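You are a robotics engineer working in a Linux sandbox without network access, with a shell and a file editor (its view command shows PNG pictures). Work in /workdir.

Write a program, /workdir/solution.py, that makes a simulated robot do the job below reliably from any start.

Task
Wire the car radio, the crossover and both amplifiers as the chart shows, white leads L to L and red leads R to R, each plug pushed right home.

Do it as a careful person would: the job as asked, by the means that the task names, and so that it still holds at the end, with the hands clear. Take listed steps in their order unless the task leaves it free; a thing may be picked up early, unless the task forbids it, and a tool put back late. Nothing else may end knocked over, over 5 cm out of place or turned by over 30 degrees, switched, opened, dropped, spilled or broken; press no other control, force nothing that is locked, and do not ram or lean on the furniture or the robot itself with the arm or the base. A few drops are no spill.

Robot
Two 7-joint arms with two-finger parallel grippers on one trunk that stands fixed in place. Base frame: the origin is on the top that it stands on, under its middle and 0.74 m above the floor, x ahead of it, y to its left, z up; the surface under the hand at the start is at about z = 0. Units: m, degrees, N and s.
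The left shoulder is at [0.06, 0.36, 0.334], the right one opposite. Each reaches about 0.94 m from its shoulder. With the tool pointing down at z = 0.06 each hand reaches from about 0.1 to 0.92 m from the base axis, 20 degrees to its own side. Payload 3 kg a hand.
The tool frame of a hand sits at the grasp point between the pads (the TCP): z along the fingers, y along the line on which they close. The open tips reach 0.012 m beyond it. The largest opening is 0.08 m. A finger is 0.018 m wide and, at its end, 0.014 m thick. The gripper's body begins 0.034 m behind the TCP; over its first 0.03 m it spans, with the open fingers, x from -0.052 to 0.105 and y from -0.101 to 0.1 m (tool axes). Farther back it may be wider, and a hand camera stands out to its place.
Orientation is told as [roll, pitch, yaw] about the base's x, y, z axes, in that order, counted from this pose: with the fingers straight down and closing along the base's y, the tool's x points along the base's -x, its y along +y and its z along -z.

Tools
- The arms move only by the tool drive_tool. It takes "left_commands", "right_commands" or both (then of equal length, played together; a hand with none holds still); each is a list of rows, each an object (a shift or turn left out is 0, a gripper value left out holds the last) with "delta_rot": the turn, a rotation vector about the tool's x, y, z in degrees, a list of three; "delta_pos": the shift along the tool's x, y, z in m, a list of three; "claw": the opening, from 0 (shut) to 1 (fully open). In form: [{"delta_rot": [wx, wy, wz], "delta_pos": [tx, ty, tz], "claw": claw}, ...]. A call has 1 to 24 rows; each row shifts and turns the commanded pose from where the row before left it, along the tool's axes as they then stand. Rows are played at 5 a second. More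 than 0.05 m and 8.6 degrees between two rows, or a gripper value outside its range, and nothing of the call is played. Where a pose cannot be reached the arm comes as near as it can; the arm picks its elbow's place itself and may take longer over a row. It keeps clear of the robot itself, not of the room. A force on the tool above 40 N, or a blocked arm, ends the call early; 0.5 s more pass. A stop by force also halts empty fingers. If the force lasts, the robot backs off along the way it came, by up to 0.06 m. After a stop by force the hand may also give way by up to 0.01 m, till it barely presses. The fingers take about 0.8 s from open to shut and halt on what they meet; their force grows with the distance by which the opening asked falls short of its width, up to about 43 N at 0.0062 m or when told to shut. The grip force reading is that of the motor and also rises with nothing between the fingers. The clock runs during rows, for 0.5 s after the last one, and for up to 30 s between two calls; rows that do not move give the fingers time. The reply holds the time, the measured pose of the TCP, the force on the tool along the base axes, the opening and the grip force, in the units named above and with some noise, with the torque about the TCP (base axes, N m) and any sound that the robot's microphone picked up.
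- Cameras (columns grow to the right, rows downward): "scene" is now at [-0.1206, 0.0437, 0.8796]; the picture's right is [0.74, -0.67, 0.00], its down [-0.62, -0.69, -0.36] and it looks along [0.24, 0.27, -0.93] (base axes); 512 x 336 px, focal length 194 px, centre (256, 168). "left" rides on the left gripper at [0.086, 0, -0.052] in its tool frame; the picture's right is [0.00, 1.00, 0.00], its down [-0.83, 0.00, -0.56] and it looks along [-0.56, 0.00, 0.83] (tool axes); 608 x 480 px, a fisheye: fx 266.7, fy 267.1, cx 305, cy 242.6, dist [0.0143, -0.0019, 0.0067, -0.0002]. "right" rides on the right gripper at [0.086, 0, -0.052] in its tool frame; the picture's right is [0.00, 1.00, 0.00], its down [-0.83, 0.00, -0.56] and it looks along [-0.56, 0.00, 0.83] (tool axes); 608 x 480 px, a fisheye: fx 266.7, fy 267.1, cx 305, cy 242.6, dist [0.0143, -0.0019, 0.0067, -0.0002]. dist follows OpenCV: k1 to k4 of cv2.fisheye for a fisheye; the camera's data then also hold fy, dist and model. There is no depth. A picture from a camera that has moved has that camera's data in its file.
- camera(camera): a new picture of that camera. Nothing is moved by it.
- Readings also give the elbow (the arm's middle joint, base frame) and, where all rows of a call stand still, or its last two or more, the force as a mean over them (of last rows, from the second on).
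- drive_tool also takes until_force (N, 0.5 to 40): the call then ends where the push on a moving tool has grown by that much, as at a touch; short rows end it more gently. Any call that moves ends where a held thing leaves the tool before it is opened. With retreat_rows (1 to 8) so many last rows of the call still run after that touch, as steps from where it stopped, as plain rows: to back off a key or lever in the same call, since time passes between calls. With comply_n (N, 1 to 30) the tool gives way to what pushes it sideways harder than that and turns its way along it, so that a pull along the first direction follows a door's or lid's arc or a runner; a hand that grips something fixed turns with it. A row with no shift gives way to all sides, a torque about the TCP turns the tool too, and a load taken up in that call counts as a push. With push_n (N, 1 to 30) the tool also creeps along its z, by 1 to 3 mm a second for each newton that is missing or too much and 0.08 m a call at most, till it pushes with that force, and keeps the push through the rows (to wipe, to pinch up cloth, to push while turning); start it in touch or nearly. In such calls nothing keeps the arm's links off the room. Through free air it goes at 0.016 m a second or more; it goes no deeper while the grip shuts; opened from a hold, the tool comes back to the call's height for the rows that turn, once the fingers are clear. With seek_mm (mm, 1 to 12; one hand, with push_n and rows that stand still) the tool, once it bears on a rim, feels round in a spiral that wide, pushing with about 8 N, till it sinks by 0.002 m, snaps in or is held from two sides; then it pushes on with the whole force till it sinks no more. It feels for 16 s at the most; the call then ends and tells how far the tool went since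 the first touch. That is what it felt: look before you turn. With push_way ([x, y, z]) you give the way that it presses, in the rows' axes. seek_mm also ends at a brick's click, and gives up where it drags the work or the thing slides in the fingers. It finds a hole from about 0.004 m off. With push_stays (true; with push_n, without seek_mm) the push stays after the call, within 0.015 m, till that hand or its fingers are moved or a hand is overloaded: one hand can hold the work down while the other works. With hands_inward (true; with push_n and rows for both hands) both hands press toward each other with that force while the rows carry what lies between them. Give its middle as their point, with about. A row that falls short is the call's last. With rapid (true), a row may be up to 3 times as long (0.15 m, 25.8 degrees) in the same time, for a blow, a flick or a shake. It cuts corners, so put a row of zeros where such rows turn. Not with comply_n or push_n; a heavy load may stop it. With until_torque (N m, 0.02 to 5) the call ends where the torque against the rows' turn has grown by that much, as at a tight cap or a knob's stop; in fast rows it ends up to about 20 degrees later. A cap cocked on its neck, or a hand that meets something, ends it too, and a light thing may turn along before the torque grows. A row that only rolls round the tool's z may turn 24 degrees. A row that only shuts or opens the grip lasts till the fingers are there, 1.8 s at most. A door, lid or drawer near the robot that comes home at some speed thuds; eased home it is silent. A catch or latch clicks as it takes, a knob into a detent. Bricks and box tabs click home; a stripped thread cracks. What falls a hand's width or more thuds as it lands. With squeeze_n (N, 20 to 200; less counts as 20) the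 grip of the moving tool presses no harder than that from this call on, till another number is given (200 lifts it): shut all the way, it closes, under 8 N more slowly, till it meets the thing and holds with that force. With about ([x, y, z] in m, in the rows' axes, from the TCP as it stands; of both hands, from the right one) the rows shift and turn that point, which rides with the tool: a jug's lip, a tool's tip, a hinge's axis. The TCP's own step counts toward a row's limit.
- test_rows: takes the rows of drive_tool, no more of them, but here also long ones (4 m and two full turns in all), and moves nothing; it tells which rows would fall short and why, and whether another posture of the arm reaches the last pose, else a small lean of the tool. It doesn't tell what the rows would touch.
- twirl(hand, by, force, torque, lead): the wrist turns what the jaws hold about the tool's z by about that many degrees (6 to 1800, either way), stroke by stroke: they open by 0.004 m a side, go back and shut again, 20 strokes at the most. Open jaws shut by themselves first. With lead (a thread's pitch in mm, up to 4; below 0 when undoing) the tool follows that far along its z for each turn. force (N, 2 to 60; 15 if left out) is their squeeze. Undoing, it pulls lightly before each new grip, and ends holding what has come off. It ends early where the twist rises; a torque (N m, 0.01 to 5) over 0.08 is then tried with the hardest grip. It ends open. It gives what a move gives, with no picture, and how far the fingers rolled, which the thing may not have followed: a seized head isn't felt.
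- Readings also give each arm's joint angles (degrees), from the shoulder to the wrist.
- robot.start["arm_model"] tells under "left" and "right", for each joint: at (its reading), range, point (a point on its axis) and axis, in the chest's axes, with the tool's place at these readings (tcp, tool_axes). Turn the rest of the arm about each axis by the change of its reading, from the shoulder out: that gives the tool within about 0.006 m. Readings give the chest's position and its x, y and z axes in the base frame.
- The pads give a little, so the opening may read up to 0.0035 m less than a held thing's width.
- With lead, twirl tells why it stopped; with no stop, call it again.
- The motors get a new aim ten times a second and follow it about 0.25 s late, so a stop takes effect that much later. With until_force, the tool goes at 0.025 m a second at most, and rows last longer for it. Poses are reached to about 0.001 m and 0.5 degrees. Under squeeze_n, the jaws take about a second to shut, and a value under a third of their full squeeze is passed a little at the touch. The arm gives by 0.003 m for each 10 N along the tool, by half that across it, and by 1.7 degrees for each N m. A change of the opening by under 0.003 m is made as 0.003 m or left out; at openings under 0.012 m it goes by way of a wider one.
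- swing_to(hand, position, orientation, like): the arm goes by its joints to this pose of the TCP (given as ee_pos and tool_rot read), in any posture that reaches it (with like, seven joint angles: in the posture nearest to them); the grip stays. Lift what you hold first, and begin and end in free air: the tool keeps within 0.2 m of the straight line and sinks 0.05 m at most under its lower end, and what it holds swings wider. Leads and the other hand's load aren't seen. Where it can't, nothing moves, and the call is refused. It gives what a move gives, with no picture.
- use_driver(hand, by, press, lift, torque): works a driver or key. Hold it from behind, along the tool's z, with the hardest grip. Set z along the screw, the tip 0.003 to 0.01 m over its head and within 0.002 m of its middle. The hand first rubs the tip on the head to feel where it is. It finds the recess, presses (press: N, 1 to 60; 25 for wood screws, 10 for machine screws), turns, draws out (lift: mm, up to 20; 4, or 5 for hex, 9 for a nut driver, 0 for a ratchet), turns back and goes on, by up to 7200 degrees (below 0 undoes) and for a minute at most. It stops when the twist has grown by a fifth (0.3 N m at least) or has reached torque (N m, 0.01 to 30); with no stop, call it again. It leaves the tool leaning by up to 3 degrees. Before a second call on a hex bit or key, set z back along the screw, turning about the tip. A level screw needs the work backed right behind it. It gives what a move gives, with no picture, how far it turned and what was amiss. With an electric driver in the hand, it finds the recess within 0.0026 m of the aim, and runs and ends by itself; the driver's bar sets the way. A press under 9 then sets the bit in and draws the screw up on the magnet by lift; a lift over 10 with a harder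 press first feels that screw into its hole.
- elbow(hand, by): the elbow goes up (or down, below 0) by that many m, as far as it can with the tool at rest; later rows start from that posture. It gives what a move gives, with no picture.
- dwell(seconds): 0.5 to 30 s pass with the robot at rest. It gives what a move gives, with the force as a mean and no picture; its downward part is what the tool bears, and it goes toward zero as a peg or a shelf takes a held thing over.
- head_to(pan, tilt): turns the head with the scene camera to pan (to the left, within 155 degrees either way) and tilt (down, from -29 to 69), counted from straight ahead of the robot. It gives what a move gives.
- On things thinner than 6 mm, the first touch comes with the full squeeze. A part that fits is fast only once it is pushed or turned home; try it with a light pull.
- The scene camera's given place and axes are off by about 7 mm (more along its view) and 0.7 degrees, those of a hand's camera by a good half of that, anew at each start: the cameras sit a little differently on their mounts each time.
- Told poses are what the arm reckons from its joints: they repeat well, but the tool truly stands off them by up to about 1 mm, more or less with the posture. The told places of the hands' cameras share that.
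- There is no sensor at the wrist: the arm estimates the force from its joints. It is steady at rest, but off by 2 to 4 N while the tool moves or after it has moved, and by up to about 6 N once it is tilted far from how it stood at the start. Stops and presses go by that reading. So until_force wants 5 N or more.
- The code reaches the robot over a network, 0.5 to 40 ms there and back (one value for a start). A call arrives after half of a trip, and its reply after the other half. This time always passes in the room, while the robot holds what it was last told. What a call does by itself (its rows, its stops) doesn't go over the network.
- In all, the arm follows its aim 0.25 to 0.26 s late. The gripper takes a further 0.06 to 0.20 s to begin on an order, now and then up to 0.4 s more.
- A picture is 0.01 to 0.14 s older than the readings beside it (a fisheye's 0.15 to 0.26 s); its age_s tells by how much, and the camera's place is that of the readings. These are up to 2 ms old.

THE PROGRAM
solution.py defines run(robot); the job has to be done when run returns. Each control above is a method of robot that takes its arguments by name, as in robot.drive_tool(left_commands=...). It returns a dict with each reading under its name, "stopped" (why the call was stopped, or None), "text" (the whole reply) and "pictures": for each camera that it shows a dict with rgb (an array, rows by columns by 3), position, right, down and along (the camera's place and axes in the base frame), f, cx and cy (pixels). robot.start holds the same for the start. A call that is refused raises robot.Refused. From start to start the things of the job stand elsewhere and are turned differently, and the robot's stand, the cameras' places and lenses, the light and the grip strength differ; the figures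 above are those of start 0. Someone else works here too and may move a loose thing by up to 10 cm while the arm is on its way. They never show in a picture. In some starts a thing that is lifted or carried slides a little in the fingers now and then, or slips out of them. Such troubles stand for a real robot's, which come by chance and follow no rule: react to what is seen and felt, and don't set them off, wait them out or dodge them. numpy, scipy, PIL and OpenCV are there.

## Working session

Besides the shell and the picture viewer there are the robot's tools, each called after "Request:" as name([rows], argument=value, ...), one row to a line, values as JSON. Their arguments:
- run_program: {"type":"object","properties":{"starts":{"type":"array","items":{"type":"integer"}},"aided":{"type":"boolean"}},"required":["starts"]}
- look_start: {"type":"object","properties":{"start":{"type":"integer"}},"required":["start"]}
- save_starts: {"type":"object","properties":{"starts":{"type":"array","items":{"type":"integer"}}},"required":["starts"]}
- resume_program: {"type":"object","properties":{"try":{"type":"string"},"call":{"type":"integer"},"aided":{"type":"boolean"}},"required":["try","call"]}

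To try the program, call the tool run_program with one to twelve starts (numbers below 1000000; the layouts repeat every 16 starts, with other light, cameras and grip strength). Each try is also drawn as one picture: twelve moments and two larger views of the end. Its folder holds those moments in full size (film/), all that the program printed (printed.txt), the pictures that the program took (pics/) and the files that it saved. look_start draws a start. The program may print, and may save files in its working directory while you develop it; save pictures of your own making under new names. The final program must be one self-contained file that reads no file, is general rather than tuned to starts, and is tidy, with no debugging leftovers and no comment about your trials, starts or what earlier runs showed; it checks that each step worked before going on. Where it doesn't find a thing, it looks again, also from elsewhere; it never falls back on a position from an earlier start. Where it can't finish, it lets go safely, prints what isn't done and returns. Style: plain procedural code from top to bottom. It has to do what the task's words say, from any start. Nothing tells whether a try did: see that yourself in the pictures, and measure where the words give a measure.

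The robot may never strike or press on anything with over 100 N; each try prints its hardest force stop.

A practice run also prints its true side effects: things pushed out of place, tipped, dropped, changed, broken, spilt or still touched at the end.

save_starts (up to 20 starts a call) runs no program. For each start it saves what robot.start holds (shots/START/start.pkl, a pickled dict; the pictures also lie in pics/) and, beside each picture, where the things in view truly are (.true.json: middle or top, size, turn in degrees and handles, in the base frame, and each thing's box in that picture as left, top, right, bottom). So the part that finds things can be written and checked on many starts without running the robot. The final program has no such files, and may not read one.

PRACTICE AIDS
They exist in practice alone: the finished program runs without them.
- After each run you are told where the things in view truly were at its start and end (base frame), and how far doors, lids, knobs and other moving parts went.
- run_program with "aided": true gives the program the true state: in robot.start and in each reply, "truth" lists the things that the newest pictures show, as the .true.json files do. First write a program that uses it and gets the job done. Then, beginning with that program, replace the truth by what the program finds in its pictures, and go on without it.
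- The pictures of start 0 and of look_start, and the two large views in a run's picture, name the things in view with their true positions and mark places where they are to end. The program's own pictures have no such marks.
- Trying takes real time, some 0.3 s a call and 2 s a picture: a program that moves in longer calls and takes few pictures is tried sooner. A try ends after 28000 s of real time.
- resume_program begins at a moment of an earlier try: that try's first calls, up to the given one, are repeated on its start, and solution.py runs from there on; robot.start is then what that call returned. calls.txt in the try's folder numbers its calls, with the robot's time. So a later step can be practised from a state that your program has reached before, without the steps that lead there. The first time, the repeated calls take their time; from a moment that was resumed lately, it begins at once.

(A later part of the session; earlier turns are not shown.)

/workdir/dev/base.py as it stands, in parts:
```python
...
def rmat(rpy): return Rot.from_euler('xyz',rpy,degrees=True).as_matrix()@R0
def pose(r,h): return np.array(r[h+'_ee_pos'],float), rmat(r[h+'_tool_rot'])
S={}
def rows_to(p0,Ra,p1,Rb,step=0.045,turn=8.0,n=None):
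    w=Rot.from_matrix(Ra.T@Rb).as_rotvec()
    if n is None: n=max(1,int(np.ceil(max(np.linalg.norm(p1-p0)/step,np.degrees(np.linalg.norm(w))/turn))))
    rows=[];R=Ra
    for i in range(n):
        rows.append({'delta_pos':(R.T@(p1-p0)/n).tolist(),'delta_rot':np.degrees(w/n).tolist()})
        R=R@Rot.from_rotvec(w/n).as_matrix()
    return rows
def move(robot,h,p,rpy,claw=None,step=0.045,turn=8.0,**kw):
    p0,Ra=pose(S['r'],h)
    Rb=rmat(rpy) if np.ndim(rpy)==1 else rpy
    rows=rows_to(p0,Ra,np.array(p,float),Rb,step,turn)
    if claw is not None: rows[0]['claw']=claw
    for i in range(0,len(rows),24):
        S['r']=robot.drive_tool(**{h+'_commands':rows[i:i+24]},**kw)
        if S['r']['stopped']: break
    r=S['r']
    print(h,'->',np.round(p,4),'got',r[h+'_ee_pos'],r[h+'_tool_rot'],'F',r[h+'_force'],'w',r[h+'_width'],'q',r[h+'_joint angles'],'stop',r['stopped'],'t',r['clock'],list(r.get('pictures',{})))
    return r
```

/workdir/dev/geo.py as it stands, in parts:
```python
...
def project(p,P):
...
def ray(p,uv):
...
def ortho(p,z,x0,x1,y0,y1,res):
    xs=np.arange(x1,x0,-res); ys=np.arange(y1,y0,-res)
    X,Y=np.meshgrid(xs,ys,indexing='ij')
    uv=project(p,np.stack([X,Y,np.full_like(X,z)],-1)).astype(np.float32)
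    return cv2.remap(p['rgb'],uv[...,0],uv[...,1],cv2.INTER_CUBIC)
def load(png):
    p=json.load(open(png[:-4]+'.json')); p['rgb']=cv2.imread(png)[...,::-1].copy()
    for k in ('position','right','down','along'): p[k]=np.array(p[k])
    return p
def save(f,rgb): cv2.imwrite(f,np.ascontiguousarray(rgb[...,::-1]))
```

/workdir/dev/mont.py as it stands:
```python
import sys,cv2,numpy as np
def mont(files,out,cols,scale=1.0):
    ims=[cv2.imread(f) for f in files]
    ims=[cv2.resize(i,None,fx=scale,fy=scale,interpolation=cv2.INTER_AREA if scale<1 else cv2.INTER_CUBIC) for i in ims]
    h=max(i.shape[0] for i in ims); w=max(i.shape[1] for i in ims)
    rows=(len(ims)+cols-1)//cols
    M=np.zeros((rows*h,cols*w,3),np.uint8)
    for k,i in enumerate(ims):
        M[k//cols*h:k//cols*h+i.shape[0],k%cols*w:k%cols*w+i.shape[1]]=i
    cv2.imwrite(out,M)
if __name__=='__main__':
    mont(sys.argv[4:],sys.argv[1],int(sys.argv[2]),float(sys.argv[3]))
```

Request:
run_program(starts=[2], aided=true)

```text
start 2: the program ran to its end; ended at 16 s after 22 calls; force stops 0; side effects: none; picture: runs/003_start2/film.png
truly, at the start (base frame, m): white audio lead middle [0.297, 0.353, 0.006]; white plug middle [0.218, 0.251, 0.006], turned -45.0 degrees; white plug middle [0.25, 0.239, 0.007], turned 10.0 degrees; red audio lead middle [0.298, 0.303, 0.003]; red plug middle [0.284, 0.174, 0.006], turned -2.0 degrees; red plug middle [0.327, 0.173, 0.006], turned -3.0 degrees; white audio lead middle [0.326, 0.097, 0.009]; white plug middle [0.324, 0.009, 0.006], turned -45.0 degrees; white plug middle [0.367, -0.003, 0.006], turned -21.0 degrees; red audio lead middle [0.189, 0.046, 0.003]; red plug middle [0.209, -0.084, 0.006], turned -149.0 degrees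; red plug middle [0.25, -0.07, 0.006], turned 6.0 degrees; white audio lead middle [0.16, -0.214, 0.003]; white plug middle [0.07, -0.119, 0.006], turned 21.0 degrees; white plug middle [0.106, -0.094, 0.006], turned 21.0 degrees; red audio lead middle [0.299, -0.263, 0.003]
truly, at the end (base frame, m): white audio lead middle [0.297, 0.353, 0.006]; white plug middle [0.218, 0.251, 0.006], turned -45.0 degrees; white plug middle [0.25, 0.239, 0.007], turned 10.0 degrees; red audio lead middle [0.298, 0.303, 0.003]; red plug middle [0.284, 0.174, 0.006], turned -2.0 degrees; red plug middle [0.327, 0.173, 0.006], turned -3.0 degrees; white audio lead middle [0.326, 0.097, 0.009]; white plug middle [0.324, 0.009, 0.006], turned -45.0 degrees; white plug middle [0.367, -0.003, 0.006], turned -21.0 degrees; red audio lead middle [0.189, 0.046, 0.003]; red plug middle [0.209, -0.084, 0.006], turned -149.0 degrees; red plug middle [0.25, -0.07, 0.006], turned 6.0 degrees; white audio lead middle [0.16, -0.214, 0.003]; white plug middle [0.07, -0.119, 0.006], turned 21.0 degrees; white plug middle [0.106, -0.094, 0.006], turned 21.0 degrees; red audio lead middle [0.299, -0.263, 0.003]
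.9, 9.7, 152.1, 5.6, 56.5, 20.6] stop None t 2.8 []
left -> [0.33 0.1  0.25] got [0.3304, 0.1, 0.2502] [0.0, 20.1, 0.0] F [-0.3, 0.4, 0.4] w 0.0799 q [22.6, -14.8, 15.6, 145.2, 17.4, 66.5, 27.7] stop None t 4.1 []
clock: 4.1
left_ee_pos: [0.3304, 0.1, 0.2502]
left_tool_rot: [0.0, 20.1, 0.0]
left_force: [-0.3, 0.4, 0.4]
left_wrist_torque: [-0.21, -0.01, -0.07]
left_width: 0.0799
left_gripper_force: 0.1
left_joint angles: [22.6, -14.8, 15.6, 145.2, 17.4, 66.5, 27.7]
left_elbow: [0.048, 0.3412, 0.6599]
right_ee_pos: [0.4201, -0.3001, 0.3003]
right_tool_rot: [0.0, 0.0, -0.1]
right_force: [0.8, -1.6, -0.1]
right_wrist_torque: [0.26, 0.14, 0.17]
right_width: 0.0799
right_gripper_force: 0.1
right_joint angles: [9.6, -30.5, -0.2, 153.7, -0.1, 56.9, 9.6]
right_elbow: [-0.028, -0.375, 0.648]
left joints allow a turn about the tool's z of: [240.0, -90.0]
chest position: [-0.0001, -0.0001, 0.3341]
chest axes: [[1.0, -0.0001, 0.0], [0.0001, 1.0, 0.0], [0.0, 0.0, 1.0]]
head pan, tilt: [-0.6, 64.8]
left -> [0.36 0.08 0.12] got [0.36, 0.0798, 0.1195] [0.1, 0.1, 0.1] F [-0.3, -0.1, 1.2] w 0.0799 q [21.5, 2.4, 21.1, 154.3, -2.1, 23.5, 44.6] stop None t 5.4 []
taken
left -> [0.35 0.08 0.05] got [0.3498, 0.0796, 0.0498] [0.0, 0.0, 0.1] F [-0.4, 0.1, 1.6] w 0.0799 q [26.6, 15.6, 13.5, 153.6, -17.9, 11.9, 57.2] stop None t 6.3 []
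left -> [0.35 0.16 0.05] got [0.3502, 0.1605, 0.05] [-0.4, -0.1, -0.1] F [-0.7, -1.1, 0.5] w 0.0799 q [17.7, 11.1, 12.0, 162.6, -18.1, 6.5, 47.3] stop None t 7.2 []
left -> [0.35 0.31 0.05] got [0.3507, 0.3094, 0.051] [0.1, -0.1, -0.3] F [-0.9, -0.3, 0.3] w 0.0799 q [-1.2, 6.3, 4.7, 171.9, -21.8, 1.8, 24.9] stop None t 8.7 []
left -> [0.35 0.31 0.25] got [0.3496, 0.31, 0.2496] [0.0, -0.1, 0.3] F [-0.5, 0.2, -0.3] w 0.0799 q [-17.4, -46.8, 30.6, 168.2, 26.2, 57.1, -9.9] stop None t 10.7 []
right -> [ 0.36 -0.22  0.12] got [0.3592, -0.2204, 0.1204] [-0.1, 0.1, -0.2] F [0.3, -2.1, 0.4] w 0.0799 q [16.1, -9.1, 10.2, 168.7, 4.4, 20.5, 22.2] stop None t 12.2 []
right -> [ 0.35 -0.25  0.05] got [0.3508, -0.2495, 0.05] [0.0, -0.1, 0.5] F [1.7, -1.1, 1.3] w 0.0799 q [14.7, 7.5, 3.3, 169.8, -10.0, 2.7, 27.4] stop None t 13.2 []
right -> [ 0.35 -0.13  0.05] got [0.3508, -0.1303, 0.0505] [-0.1, -0.1, -0.2] F [1.5, -1.3, 2.1] w 0.0799 q [31.4, 12.1, 4.9, 159.7, -8.5, 8.3, 44.8] stop None t 14.3 []
right -> [ 0.35 -0.13  0.25] got [0.3501, -0.1313, 0.2494] [0.5, 30.0, 0.1] F [2.9, -1.6, 0.6] w 0.0799 q [17.2, -9.1, 13.3, 139.9, 17.4, 76.2, 21.6] stop None t 15.9 []
```

```bash
cd /workdir; ls runs/003_start2 runs/003_start2/pics; head -c 1500 runs/003_start2/calls.txt; python3 dev/mont.py tmp/a.png 3 1 $(ls runs/003_start2/pics/*.png | grep -v 000_ | head -9)
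```

```text
runs/003_start2:
calls.txt
film
film.png
pics
printed.txt
solution.py

runs/003_start2/pics:
000_left.json
000_left.png
000_right.json
000_right.png
000_scene.json
000_scene.png
004_left.json
004_left.png
007_left.json
007_left.png
009_left.json
009_left.png
011_left.json
011_left.png
013_left.json
013_left.png
017_right.json
017_right.png
019_right.json
019_right.png
021_right.json
021_right.png
024_right.json
024_right.png
025_scene.json
025_scene.png
1 1.6 s drive_tool
2 2.8 s drive_tool
3 4.1 s drive_tool
4 4.1 s camera
5 5.4 s drive_tool
6 5.4 s camera
7 6.3 s drive_tool
8 6.3 s camera
9 7.2 s drive_tool
10 7.2 s camera
11 8.7 s drive_tool
12 8.7 s camera
13 10.7 s drive_tool
14 12.2 s drive_tool
15 12.3 s camera
16 13.2 s drive_tool
17 13.2 s camera
18 14.3 s drive_tool
19 14.3 s camera
20 15.9 s drive_tool
21 15.9 s camera
22 15.9 s camera
```

View /workdir/tmp/a.png

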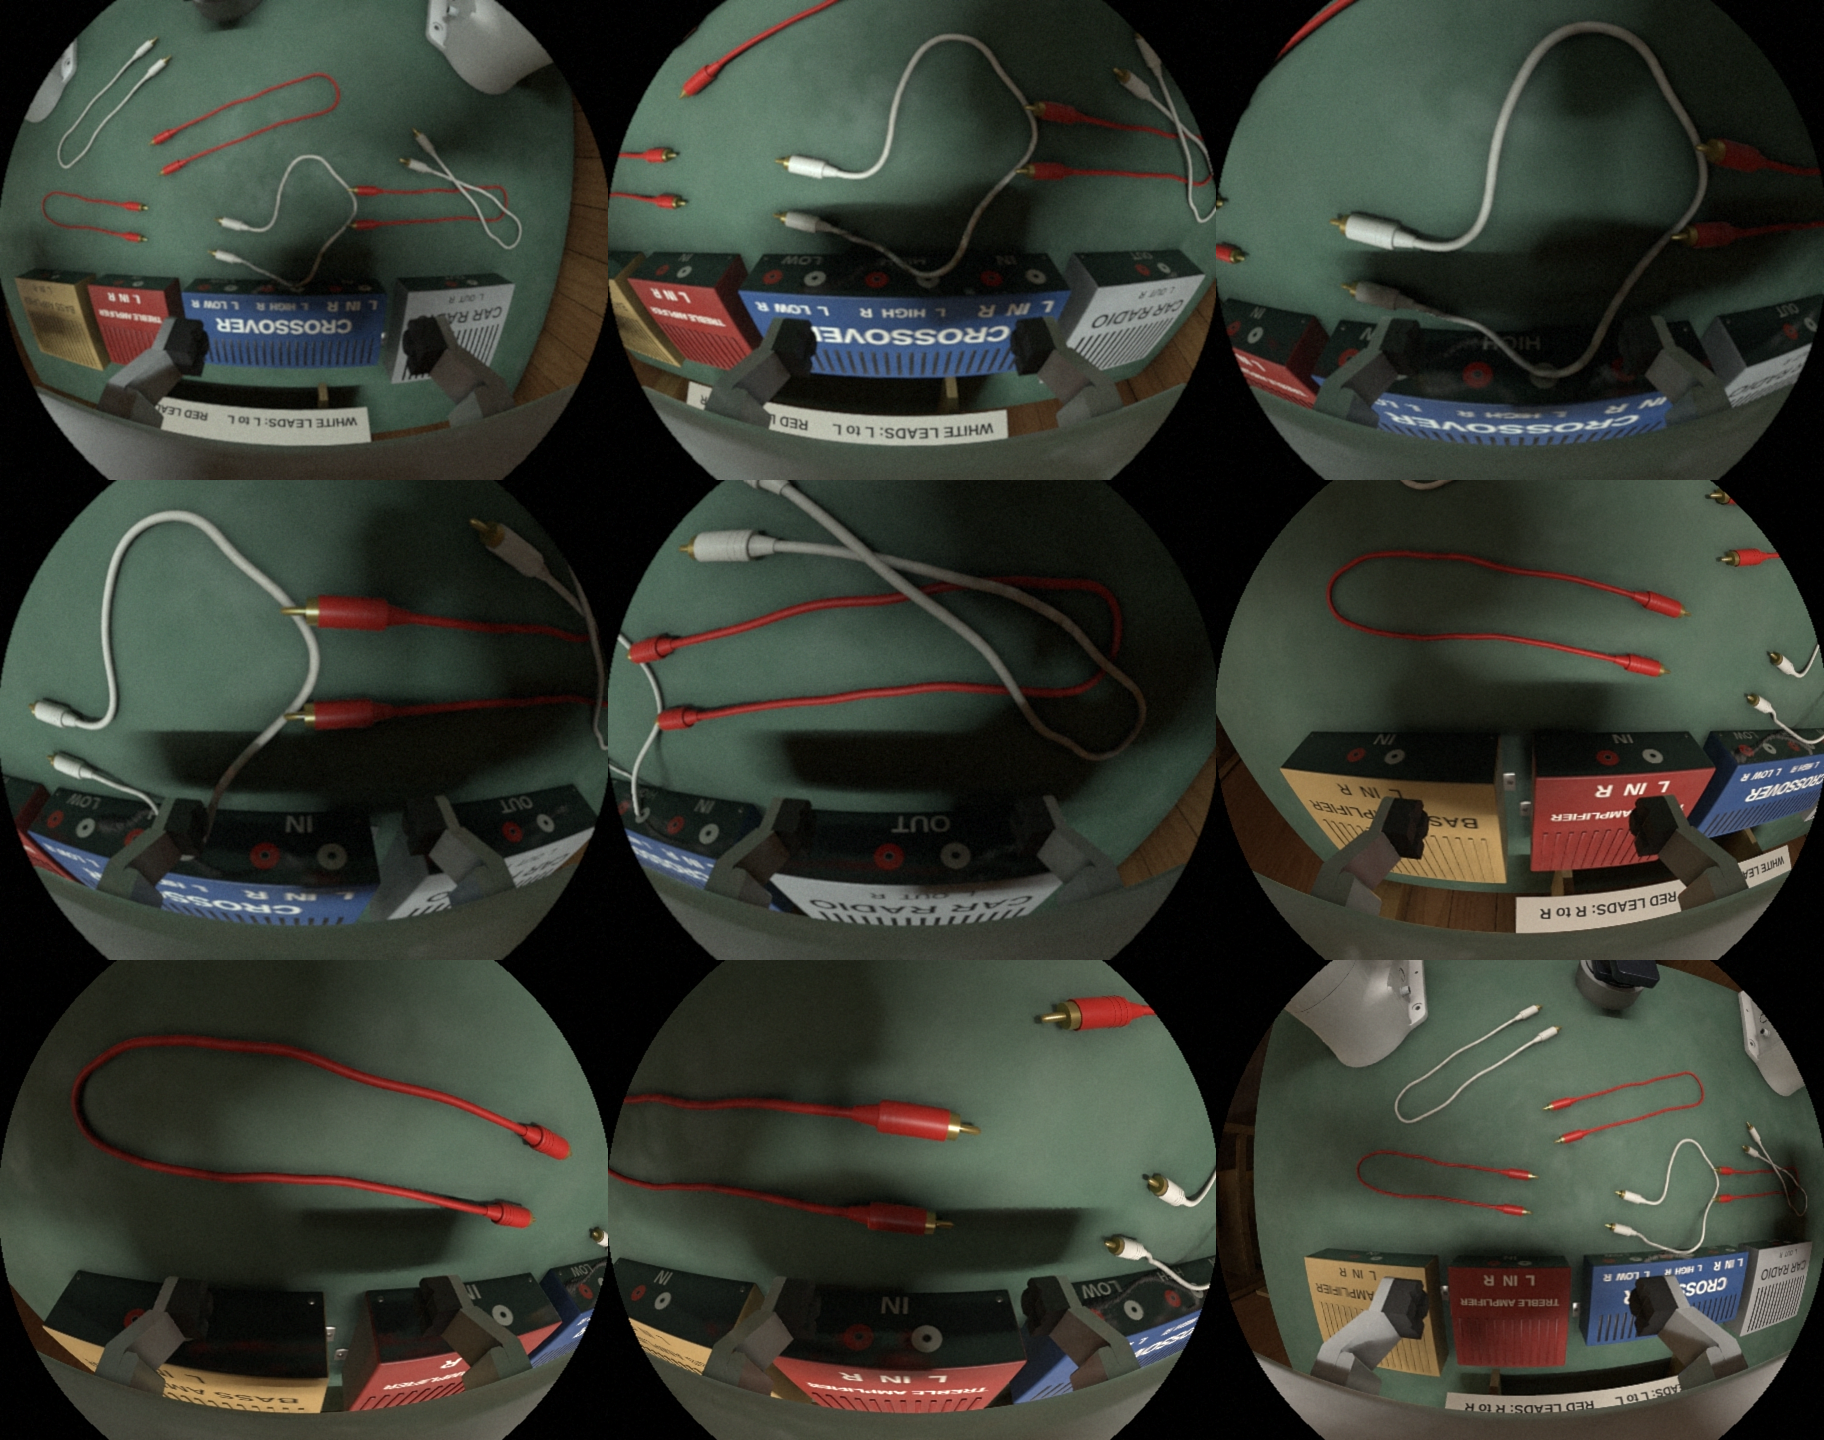

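```bash
cd /workdir; cat >> dev/geo.py <<'E'
def plane_view(p,o,u,v,w,h,res):
    """o = centre, u = image right dir, v = image down dir"""
    a=(np.arange(int(w/res))-int(w/res)/2+.5)*res; b=(np.arange(int(h/res))-int(h/res)/2+.5)*res
    P=np.asarray(o,float)+a[None,:,None]*np.asarray(u,float)+b[:,None,None]*np.asarray(v,float)
    uv=project(p,P).astype(np.float32)
    return cv2.remap(p['rgb'],uv[...,0],uv[...,1],cv2.INTER_CUBIC)
def tri(obs):
    A=np.zeros((3,3));b=np.zeros(3)
    for p,uv in obs:
        d=ray(p,np.array(uv,float)); M=np.eye(3)-np.outer(d,d); A+=M; b+=M@p['position']
    X=np.linalg.solve(A,b)
    return X,[np.round(project(p,X)-uv,1) for p,uv in obs]
def gam(im,g=0.6): return (255*(im/255.)**g).astype(np.uint8)
E
python3 - <<'E'
import sys; sys.path.insert(0,'dev')
from geo import *
D='runs/003_start2/pics/'
P={k:load(D+k+'.png') for k in ['004_left','007_left','009_left','011_left','013_left','017_right','019_right','021_right','024_right']}
print('IN R',tri([(P['007_left'],(991-608,278)),(P['011_left'],(265,855-480)),(P['013_left'],(673-608,821-480))]))
print('IN L',tri([(P['007_left'],(1034-608,276)),(P['011_left'],(332,857-480)),(P['013_left'],(708-608,832-480))]))
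print('tre R',tri([(P['017_right'],(1606-1216,757-480)),(P['021_right'],(859-608,1336-960)),(P['019_right'],(484,1314-960))]))
print('tre L',tri([(P['017_right'],(1647-1216,756-480)),(P['021_right'],(927-608,1338-960)),(P['019_right'],(521,1307-960))]))
ims=[gam(plane_view(P[k],[0.402,y,0.03],[0,-1,0],[0,0,-1],0.28,0.08,0.0002)) for k,y in [('007_left',0.08),('011_left',0.16),('021_right',-0.13)]]
save('tmp/a.png',np.vstack(ims))
a=plane_view(P['021_right'],[0.305,-0.125,0.006],[0,-1,0],[-1,0,0],0.08,0.07,0.0001)
b=plane_view(P['011_left'],[0.305,0.175,0.006],[0,-1,0],[-1,0,0],0.08,0.07,0.0001)
for im in (a,b):
    im[::50,::5]=255; im[::5,::50]=255
save('tmp/b.png',np.hstack([a,b]))
E
```

```text
IN R (array([0.39665777, 0.13775985, 0.03341973]), [array([ 1.7, -0.8]), array([-3.4, -0.2]), array([1.2, 0.9])])
IN L (array([0.39837288, 0.17382681, 0.03276268]), [array([2.7, 1. ]), array([-4.1, -0.7]), array([ 0.8, -0.7])])
tre R (array([ 0.38268321, -0.15765555,  0.04184511]), [array([10.3, -7.1]), array([-3.3, -0.3]), array([-10.4,   8.4])])
tre L (array([ 0.38464903, -0.12548594,  0.04083475]), [array([ 9.9, -6.1]), array([-4.4, -0.4]), array([-8.9,  6.8])])
```

View /workdir/tmp/a.png

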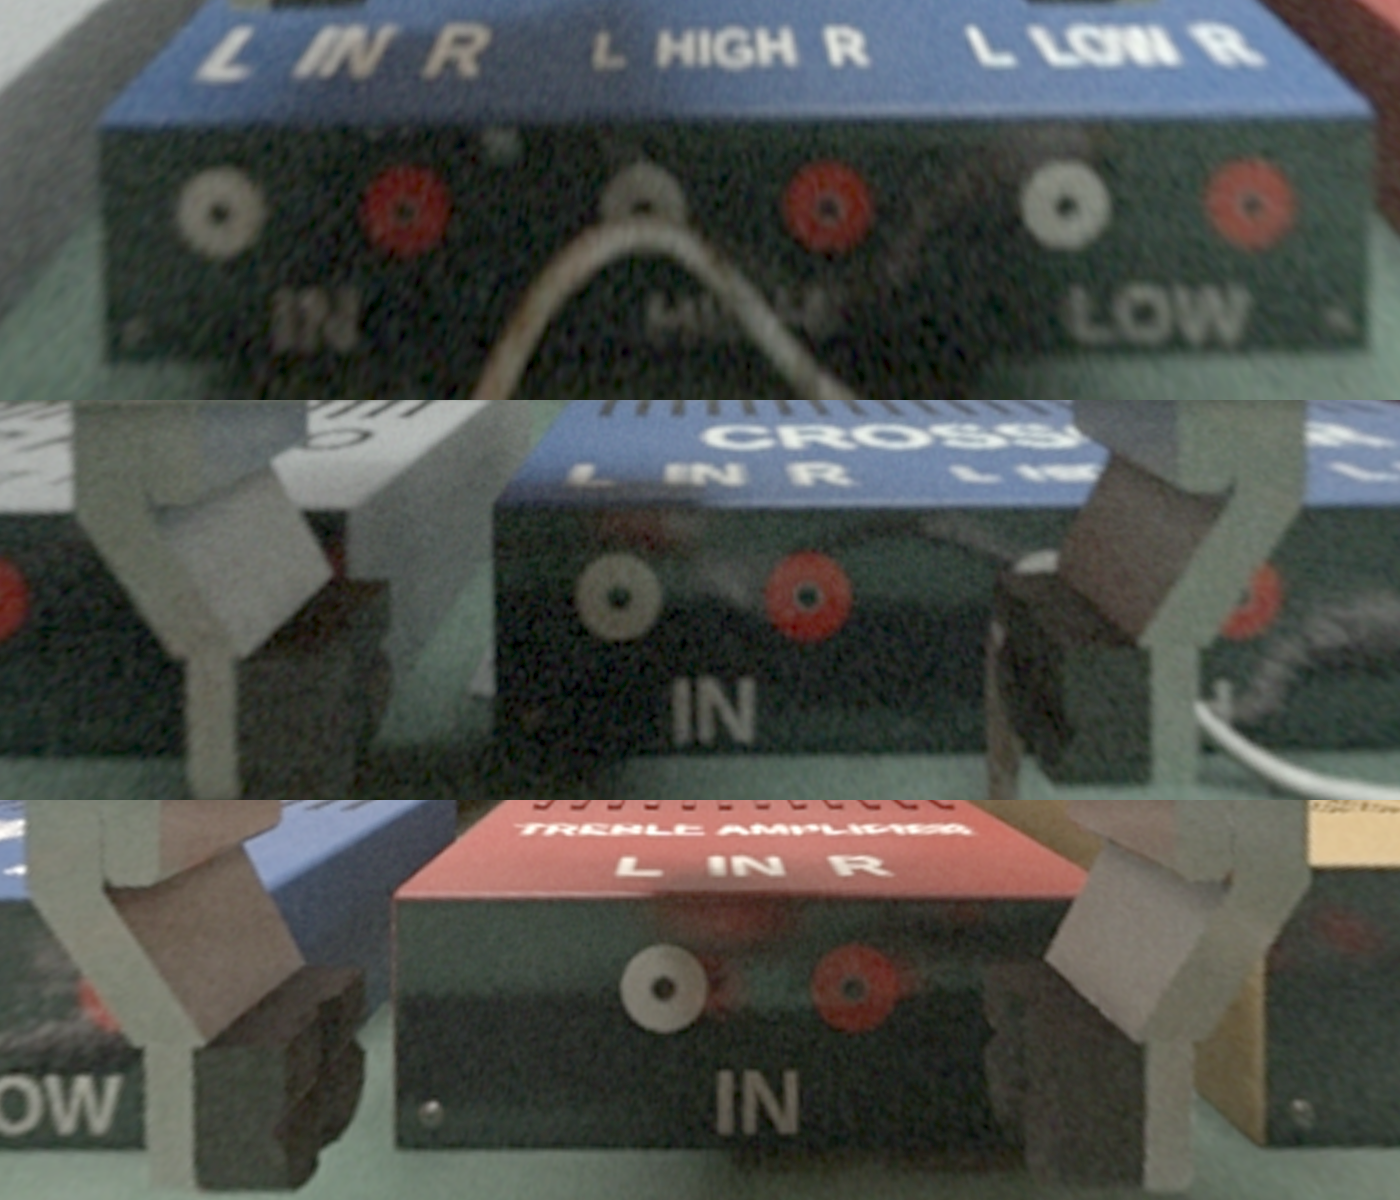

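View /workdir/tmp/b.png

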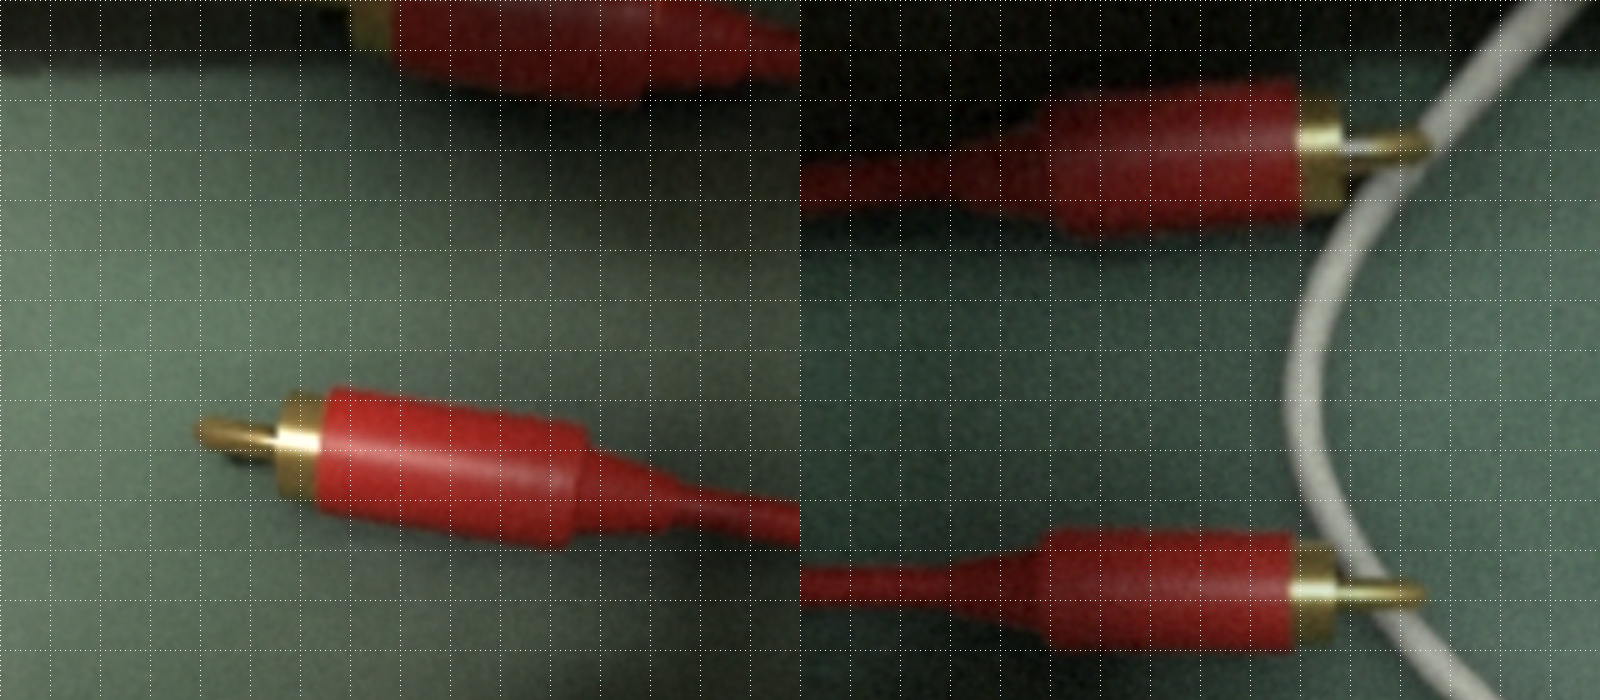

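```bash
cd /workdir; python3 - <<'E'
import sys; sys.path.insert(0,'dev')
from geo import *
tiles=[]
for s in range(16):
    d=pickle.load(open(f'shots/{s}/start.pkl','rb'))
    im=gam(ortho(d['pictures']['scene'],0.02,-0.05,0.62,-0.6,0.8,0.003),0.75).copy()
    T={}
    for c in ['scene','left','right']:
        for t in json.load(open(f'shots/{s}/pics/000_{c}.true.json'))['things']: T[tuple(t['centre'])]=t
    px=lambda p:(int((0.8-p[1])/0.003),int((0.62-p[0])/0.003))
    pl=[t for t in T.values() if 'plug' in t['name']]
    for t in pl: cv2.circle(im,px(t['centre']),3,(255,255,0),1)
    for y in (.36,-.36): cv2.circle(im,px((0.06,y)),int(0.28/0.003),(0,255,255),1)
    cv2.putText(im,str(s),(5,15),0,0.5,(255,255,0),1)
    tiles.append(im)
    print(s,len(pl),' '.join('%s(%.2f,%.2f%s)'%(t['name'][0],t['centre'][0],t['centre'][1],'' if t['centre'][2]<0.0075 else ',z%.3f'%t['centre'][2]) for t in pl))
save('tmp/a.png',np.vstack([np.hstack(tiles[i*4:i*4+4]) for i in range(4)]))
E
```

```text
0 10 w(0.21,0.46) w(0.25,0.46) r(0.35,0.34) r(0.39,0.33) w(0.35,0.11) w(0.39,0.12) r(0.18,0.20) r(0.22,0.18) w(0.10,0.09) w(0.14,0.10)
1 10 w(0.19,0.33) w(0.23,0.32) r(0.28,0.25) r(0.32,0.27) w(0.30,0.01) w(0.34,0.01) r(0.19,-0.04) r(0.24,-0.05) w(0.23,-0.16) r(0.28,-0.09)
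2 10 w(0.22,0.25) w(0.25,0.24) r(0.28,0.17) r(0.33,0.17) w(0.32,0.01) w(0.37,-0.00) r(0.21,-0.08) r(0.25,-0.07) w(0.07,-0.12) w(0.11,-0.09)
3 6 r(0.33,0.14) r(0.38,0.13) w(0.31,-0.03) w(0.35,-0.02) r(0.33,-0.18) r(0.37,-0.19)
4 10 w(0.21,0.35) w(0.25,0.34) r(0.34,0.32) r(0.39,0.33) w(0.28,0.05) w(0.33,0.06) r(0.20,0.16) r(0.24,0.16) w(0.12,-0.02) w(0.16,0.00)
5 10 w(0.17,0.16) w(0.21,0.16) r(0.29,0.23) r(0.34,0.23) w(0.35,-0.04) w(0.39,-0.04) r(0.11,-0.07) r(0.16,-0.06) w(0.14,-0.19) w(0.18,-0.17)
6 10 w(0.17,0.17) w(0.21,0.16) r(0.27,0.19) r(0.31,0.18) w(0.35,-0.06) w(0.39,-0.07) r(0.15,-0.12) r(0.19,-0.11) w(0.17,-0.19) w(0.21,-0.19)
7 10 w(0.30,0.46) w(0.35,0.46) r(0.32,0.38) r(0.37,0.37) w(0.34,0.06) w(0.38,0.04) r(0.22,0.07) r(0.26,0.06) r(0.33,-0.05) r(0.38,-0.06)
8 10 w(0.20,0.43) w(0.24,0.45) r(0.35,0.33) r(0.39,0.33) w(0.34,0.15) w(0.38,0.14) r(0.17,0.20) r(0.21,0.18) w(0.16,0.01) w(0.20,-0.01)
9 7 r(0.34,0.20) r(0.38,0.17) w(0.32,-0.11) w(0.37,-0.12) w(0.26,-0.13) r(0.30,-0.25) r(0.34,-0.24)
10 10 w(0.21,0.16) w(0.25,0.16) r(0.35,0.13) r(0.39,0.13) w(0.30,-0.04) w(0.35,-0.03) r(0.12,-0.00) r(0.16,-0.00) w(0.26,-0.13) w(0.30,-0.12)
11 6 r(0.32,0.13) r(0.30,-0.07) r(0.35,-0.07) w(0.30,-0.18) r(0.31,-0.28) r(0.35,-0.29)
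12 10 w(0.18,0.37) w(0.23,0.36) r(0.28,0.37) r(0.32,0.37) w(0.35,0.14) w(0.39,0.12) r(0.13,0.11) r(0.18,0.09) w(0.10,0.04) w(0.15,0.03)
13 10 w(0.17,0.40) w(0.20,0.38) r(0.28,0.43) r(0.32,0.45) w(0.29,0.13) w(0.33,0.15) r(0.20,0.08) r(0.24,0.07) w(0.10,0.02) w(0.14,0.03)
14 10 w(0.20,0.34) w(0.25,0.35) r(0.34,0.36) r(0.38,0.34) w(0.33,0.04) w(0.37,0.05) r(0.15,0.08) r(0.19,0.06) w(0.24,0.02) w(0.27,0.04)
15 10 w(0.22,0.42) w(0.26,0.44) r(0.34,0.45) r(0.37,0.42) w(0.34,0.20) w(0.39,0.20) r(0.32,0.05) r(0.36,0.05) w(0.19,0.01) w(0.22,-0.01)
```

View /workdir/tmp/a.png

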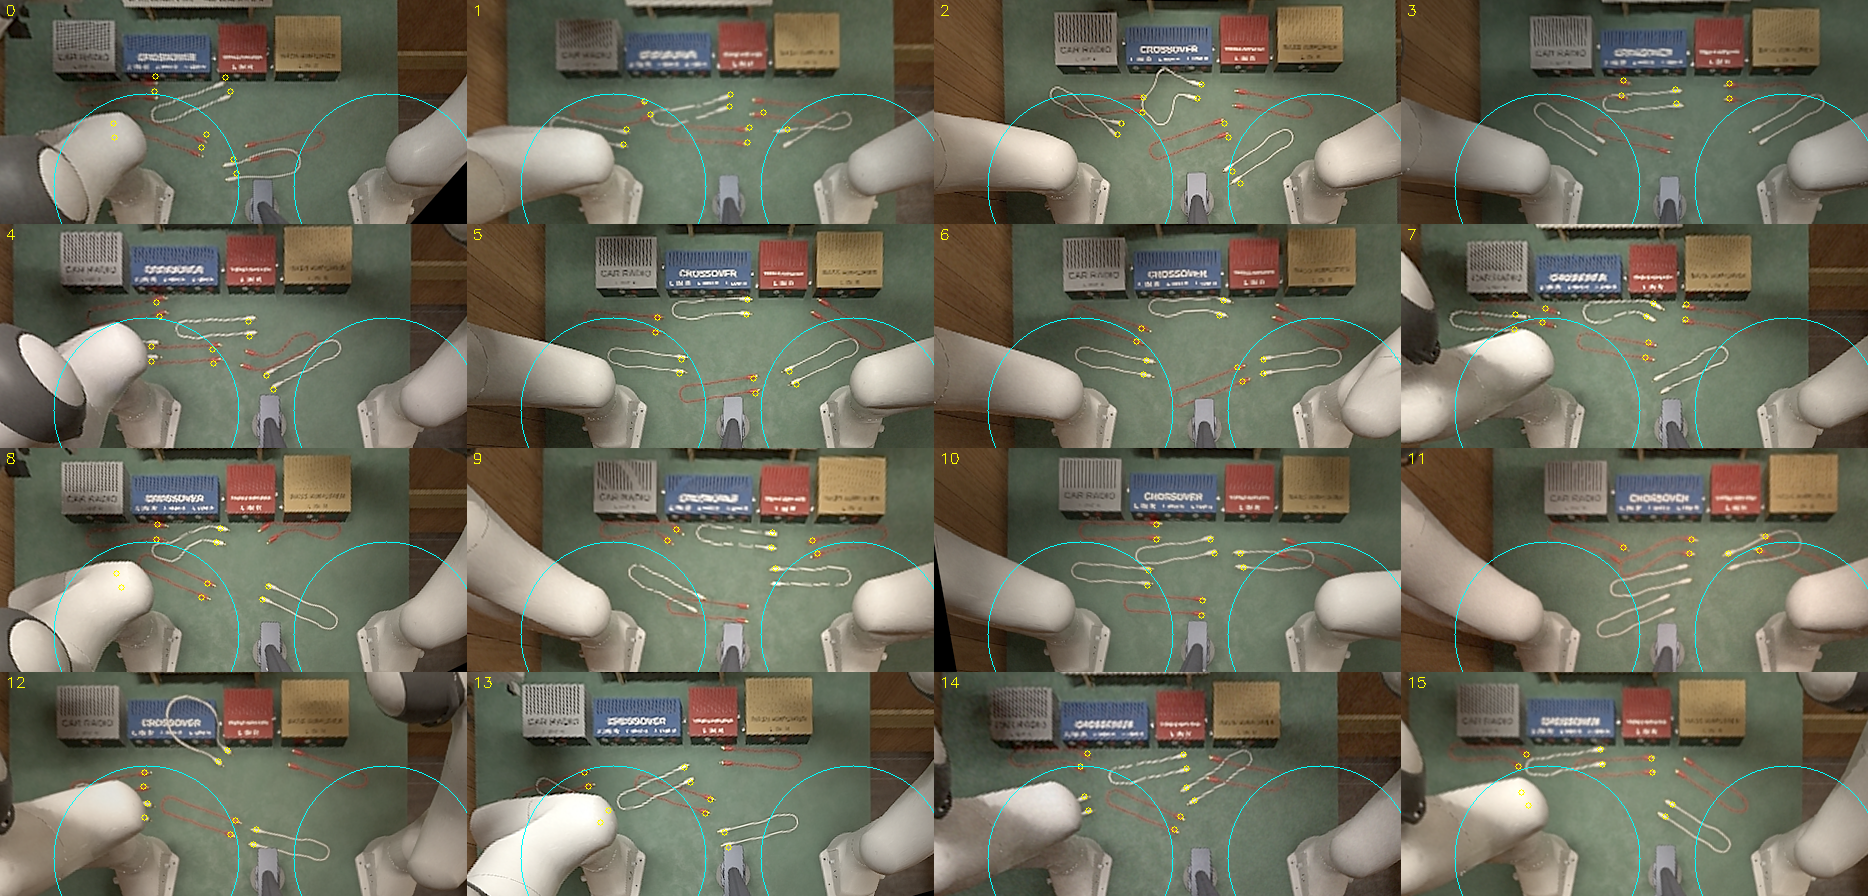

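```bash
cd /workdir; cat > dev/e1.py <<'E'
def shot(robot,c):
    S['r']=robot.dwell(seconds=0.5)
    r=robot.camera(camera=c); print('shot',c,list(r.keys()),r['pictures'][c]['age_s'])
    return r
def test(robot,h,p,rpy):
    p0,Ra=pose(S['r'],h)
    rows=rows_to(p0,Ra,np.array(p,float),rmat(rpy),n=6)
    r=robot.test_rows(**{h+'_commands':rows})
    print('TEST',h,p,rpy,{k:v for k,v in r.items()})
def run(robot):
    S['r']=robot.start
    move(robot,'right',[0.42,-0.3,0.3],[0,0,0])
    move(robot,'left',[0.40,0.2,0.3],[0,0,0])
    test(robot,'left',[0.3,0.1,0.02],[0,0,-90])
    test(robot,'left',[0.207,0.458,0.02],[0,0,-90])
    test(robot,'left',[0.25,0.46,0.02],[0,0,-90])
    test(robot,'left',[0.10,0.03,0.02],[0,0,90])
    test(robot,'right',[0.207,0.458,0.02],[0,0,-90])
    test(robot,'right',[0.10,0.03,0.02],[0,0,90])
    move(robot,'left',[0.40,0.3,0.3],[0,0,0])
    move(robot,'right',[0.36,-0.22,0.12],[0,0,0])
    shot(robot,'right')
    move(robot,'right',[0.35,-0.25,0.05],[0,0,0])
    shot(robot,'right')
    move(robot,'right',[0.35,-0.13,0.05],[0,0,0])
    shot(robot,'right')
    move(robot,'right',[0.33,-0.10,0.08],[0,0,-30])
    shot(robot,'right')
    move(robot,'right',[0.33,-0.18,0.08],[0,0,30])
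    shot(robot,'right')
    move(robot,'right',[0.33,-0.13,0.15],[0,0,0],claw=0.15)
    shot(robot,'right')
    move(robot,'left',[0.38,0.17,0.20],[0,-40,-90])
    shot(robot,'left')
    move(robot,'right',[0.33,-0.08,0.15],[0,0,0])
    shot(robot,'left')
    move(robot,'right',[0.33,-0.12,0.15],[0,0,-90])
    shot(robot,'left')
    move(robot,'right',[0.33,-0.12,0.15],[0,0,90])
    shot(robot,'left')
    print(robot.start['arm_model'])
E
cat dev/base.py dev/e1.py > solution.py
```

```text
(no output)
```

Request:
run_program(starts=[2])

```text
start 2: the program ran to its end; ended at 37 s after 39 calls; force stops 0; side effects: none; picture: runs/004_start2/film.png
truly, at the start (base frame, m): white audio lead middle [0.297, 0.353, 0.006]; white plug middle [0.218, 0.251, 0.006], turned -45.0 degrees; white plug middle [0.25, 0.239, 0.007], turned 10.0 degrees; red audio lead middle [0.298, 0.303, 0.003]; red plug middle [0.284, 0.174, 0.006], turned -2.0 degrees; red plug middle [0.327, 0.173, 0.006], turned -3.0 degrees; white audio lead middle [0.326, 0.097, 0.009]; white plug middle [0.324, 0.009, 0.006], turned -45.0 degrees; white plug middle [0.367, -0.003, 0.006], turned -21.0 degrees; red audio lead middle [0.189, 0.046, 0.003]; red plug middle [0.209, -0.084, 0.006], turned -149.0 degrees; red plug middle [0.25, -0.07, 0.006], turned 6.0 degrees; white audio lead middle [0.16, -0.214, 0.003]; white plug middle [0.07, -0.119, 0.006], turned 21.0 degrees; white plug middle [0.106, -0.094, 0.006], turned 21.0 degrees; red audio lead middle [0.299, -0.263, 0.003]
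truly, at the end (base frame, m): white audio lead middle [0.297, 0.353, 0.006]; white plug middle [0.218, 0.251, 0.006], turned -45.0 degrees; white plug middle [0.25, 0.239, 0.007], turned 10.0 degrees; red audio lead middle [0.298, 0.303, 0.003]; red plug middle [0.284, 0.174, 0.006], turned -2.0 degrees; red plug middle [0.327, 0.173, 0.006], turned -3.0 degrees; white audio lead middle [0.326, 0.097, 0.009]; white plug middle [0.324, 0.009, 0.006], turned -45.0 degrees; white plug middle [0.367, -0.003, 0.006], turned -21.0 degrees; red audio lead middle [0.189, 0.046, 0.003]; red plug middle [0.209, -0.084, 0.006], turned -149.0 degrees; red plug middle [0.25, -0.07, 0.006], turned 6.0 degrees; white audio lead middle [0.16, -0.214, 0.003]; white plug middle [0.07, -0.119, 0.006], turned 21.0 degrees; white plug middle [0.106, -0.094, 0.006], turned 21.0 degrees; red audio lead middle [0.299, -0.263, 0.003]
text', 'taken', 'pictures'] 0.178
left -> [0.38 0.17 0.2 ] got [0.3843, 0.1991, 0.2196] [-6.3, -32.0, -67.9] F [-2.1, 1.2, 1.3] w 0.0799 q [52.5, -32.4, -36.5, 170.5, 26.5, 22.4, -75.3] stop stopped in row 12 (left hand): the arm was blocked; the commanded pose is now the measured one t 23.6 []
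shot left ['stopped', 'text', 'taken', 'pictures'] 0.169
right -> [ 0.33 -0.08  0.15] got [0.3302, -0.0797, 0.1502] [-0.3, -0.2, -0.2] F [-0.7, -3.0, -1.3] w 0.0122 q [30.3, -6.5, 16.6, 158.1, 3.1, 28.3, 44.3] stop None t 25.5 []
shot left ['stopped', 'text', 'taken', 'pictures'] 0.167
right -> [ 0.33 -0.12  0.15] got [0.3301, -0.1199, 0.1495] [-0.3, 0.4, -89.9] F [0.5, -1.1, -1.2] w 0.0122 q [5.6, -13.1, 40.0, 162.7, 18.7, 28.7, 118.2] stop None t 29.4 []
shot left ['stopped', 'text', 'taken', 'pictures'] 0.19
right -> [ 0.33 -0.12  0.15] got [0.33, -0.1198, 0.1495] [0.1, 0.2, 89.9] F [1.4, -1.2, -0.1] w 0.0122 q [29.8, -10.7, 13.1, 163.0, 5.0, 27.7, -51.7] stop None t 35.5 []
shot left ['stopped', 'text', 'taken', 'pictures'] 0.192
{'left': {'at': [12.61, -14.72, 8.36, 131.19, 2.37, 63.39, 19.63], 'range': [[-164.0, 164.0], [-99.0, 99.0], [-164.0, 164.0], [6.0, 174.0], [-164.0, 164.0], [-33.0, 179.0], [-209.0, 119.0]], 'point': [[0.06, 0.36, 0.0], [0.06, 0.36, 0.0], [-0.0184, 0.3775, 0.3057], [0.056, 0.3486, 0.3264], [0.413, 0.2176, 0.2282], [0.413, 0.2176, 0.2282], [0.4959, 0.188, 0.1212]], 'axis': [[0.0, 0.0, -1.0], [0.2183, 0.9759, 0.0], [0.248, -0.0555, -0.9672], [0.3533, 0.9348, 0.037], [-0.8421, 0.3006, 0.4478], [0.3362, 0.9418, 0.0001], [-0.0002, 0.0, 1.0]], 'slides': [False, False, False, False, False, False, False], 'tcp': [0.496, 0.188, 0.0212], 'tool_axes': [[-1.0, 0.0003, -0.0002], [0.0003, 1.0, 0.0], [0.0002, 0.0, -1.0]]}, 'right': {'at': [13.52, 1.89, 4.89, 124.76, -0.19, 53.37, 18.61], 'range': [[-164.0, 164.0], [-99.0, 99.0], [-164.0, 164.0], [6.0, 174.0], [-164.0, 164.0], [-33.0, 179.0], [-209.0, 119.0]], 'point': [[0.06, -0.36, 0.0], [0.06, -0.36, 0.0], [0.0701, -0.3576, 0.3159], [0.1484, -0.3315, 0.3132], [0.4873, -0.2182, 0.1502], [0.4873, -0.2182,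 0.1502], [0.5707, -0.1903, 0.0432]], 'axis': [[0.0, 0.0, 1.0], [-0.2337, 0.9723, 0.0], [0.0321, 0.0077, 0.9995], [-0.3158, 0.9488, 0.0028], [0.7608, 0.255, -0.5968], [-0.3177, 0.9482, 0.0001], [-0.0002, 0.0001, -1.0]], 'slides': [False, False, False, False, False, False, False], 'tcp': [0.5707, -0.1903, -0.0568], 'tool_axes': [[-1.0, 0.0016, 0.0002], [0.0016, 1.0, 0.0001], [-0.0002, 0.0001, -1.0]]}}
```

```bash
cd /workdir; D=$(ls -d runs/* | tail -1); ls $D/pics/*.png; grep -v '^shot' $D/printed.txt | cut -c1-900 | head -12; grep ^shot $D/printed.txt | head -1
```

```text
runs/004_start2/pics/000_left.png
runs/004_start2/pics/000_right.png
runs/004_start2/pics/000_scene.png
runs/004_start2/pics/013_right.png
runs/004_start2/pics/016_right.png
runs/004_start2/pics/020_right.png
runs/004_start2/pics/023_right.png
runs/004_start2/pics/027_right.png
runs/004_start2/pics/030_right.png
runs/004_start2/pics/034_left.png
runs/004_start2/pics/037_left.png
runs/004_start2/pics/041_left.png
runs/004_start2/pics/045_left.png
right -> [ 0.42 -0.3   0.3 ] got [0.4189, -0.3, 0.2994] [0.1, -0.1, -0.1] F [1.1, -1.3, 0.6] w 0.0799 q [9.7, -30.8, -0.2, 154.1, 0.0, 56.6, 9.6] stop None t 1.6 []
left -> [0.4 0.2 0.3] got [0.3996, 0.2005, 0.3] [0.0, -0.1, 0.0] F [0.0, 0.8, 1.3] w 0.0799 q [15.2, -28.9, 9.7, 152.1, 5.6, 56.5, 20.6] stop None t 2.8 []
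TEST left [0.3, 0.1, 0.02] [0, 0, -90] {'stopped': None, 'text': 'every row is in reach', 'every row is in reach': '', 'pictures': {}}
TEST left [0.207, 0.458, 0.02] [0, 0, -90] {'stopped': None, 'text': "left hand would fall short: row 3, 4, 5, 6 (row 3: the arm would meet the robot's body; short by 0.022 m and 5.0 degrees; another posture of the arm reaches the last pose)", 'left hand would fall short': "row 3, 4, 5, 6 (row 3: the arm would meet the robot's body; short by 0.022 m and 5.0 degrees; another posture of the arm reaches the last pose)", 'pictures': {}}
TEST left [0.25, 0.46, 0.02] [0, 0, -90] {'stopped': None, 'text': "left hand would fall short: row 3, 4, 5, 6 (row 3: the arm would meet the robot's body; short by 0.01 m and 2.0 degrees; another posture of the arm reaches the last pose)", 'left hand would fall short': "row 3, 4, 5, 6 (row 3: the arm would meet the robot's body; short by 0.01 m and 2.0 degrees; another posture of the arm reaches the last pose)", 'pictures': {}}
TEST left [0.1, 0.03, 0.02] [0, 0, 90] {'stopped': None, 'text': "left hand would fall short: row 6 (row 6: the arm would meet the robot's body; short by 0.058 m and 12.0 degrees; no clear posture reaches the last pose from here)", 'left hand would fall short': "row 6 (row 6: the arm would meet the robot's body; short by 0.058 m and 12.0 degrees; no clear posture reaches the last pose from here)", 'pictures': {}}
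TEST right [0.207, 0.458, 0.02] [0, 0, -90] {'stopped': None, 'text': 'right hand would fall short: row 4, 5, 6 (row 4: the arm would meet the other arm; short by 0.071 m and 8.0 degrees; no clear posture reaches the last pose from here)', 'right hand would fall short': 'row 4, 5, 6 (row 4: the arm would meet the other arm; short by 0.071 m and 8.0 degrees; no clear posture reaches the last pose from here)', 'pictures': {}}
TEST right [0.1, 0.03, 0.02] [0, 0, 90] {'stopped': None, 'text': "right hand would fall short: row 6 (row 6: the arm would meet the robot's body; short by 0.059 m and 10.0 degrees; no clear posture reaches the last pose from here)", 'right hand would fall short': "row 6 (row 6: the arm would meet the robot's body; short by 0.059 m and 10.0 degrees; no clear posture reaches the last pose from here)", 'pictures': {}}
left -> [0.4 0.3 0.3] got [0.3999, 0.3001, 0.3] [-0.2, 0.0, 0.0] F [-0.3, -0.9, 0.1] w 0.0799 q [9.1, -34.8, 0.8, 156.8, 0.8, 57.9, 9.3] stop None t 3.9 []
right -> [ 0.36 -0.22  0.12] got [0.3592, -0.2211, 0.1203] [-0.1, 0.1, -0.2] F [1.0, -2.2, 2.8] w 0.0799 q [16.1, -9.1, 10.1, 168.7, 4.4, 20.4, 22.2] stop None t 5.5 []
right -> [ 0.35 -0.25  0.05] got [0.35, -0.2491, 0.05] [0.0, 0.0, 0.0] F [0.2, -1.1, 1.2] w 0.0799 q [14.6, 7.5, 3.5, 169.9, -9.5, 2.7, 27.6] stop None t 7.4 []
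right -> [ 0.35 -0.13  0.05] got [0.3505, -0.131, 0.0495] [0.0, 0.0, 0.4] F [1.4, -1.0, 1.8] w 0.0799 q [30.8, 12.3, 5.4, 159.8, -8.3, 8.0, 43.9] stop None t 10.3 []
shot right ['stopped', 'text', 'taken', 'pictures'] 0.175
```

```bash
cd /workdir; D=runs/004_start2; python3 dev/mont.py tmp/a.png 3 0.9 $D/pics/0{23,27,30}_right.png $D/pics/0{37,41,45}_left.png;  grep -v '^shot' $D/printed.txt | sed -n 13,16p | cut -c1-300
```

```text
right -> [ 0.33 -0.1   0.08] got [0.3298, -0.1002, 0.08] [0.0, -0.1, -30.4] F [0.6, -1.9, -0.3] w 0.0799 q [40.2, 5.9, 3.4, 160.3, -1.7, 13.8, 75.6] stop None t 12.7 []
right -> [ 0.33 -0.18  0.08] got [0.331, -0.1788, 0.08] [0.3, 0.1, 30.4] F [1.1, -0.9, -0.3] w 0.0799 q [28.2, 0.6, 5.7, 168.7, 1.3, 10.9, 2.3] stop None t 16.6 []
right -> [ 0.33 -0.13  0.15] got [0.3297, -0.1297, 0.15] [-0.3, -0.3, -0.5] F [-0.3, -0.5, -1.4] w 0.0122 q [29.1, -11.9, 12.8, 164.3, 4.9, 27.4, 37.8] stop None t 18.9 []
left -> [0.38 0.17 0.2 ] got [0.3843, 0.1991, 0.2196] [-6.3, -32.0, -67.9] F [-2.1, 1.2, 1.3] w 0.0799 q [52.5, -32.4, -36.5, 170.5, 26.5, 22.4, -75.3] stop stopped in row 12 (left hand): the arm was blocked; the commanded pose is now the measured one t 23.6 []
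```

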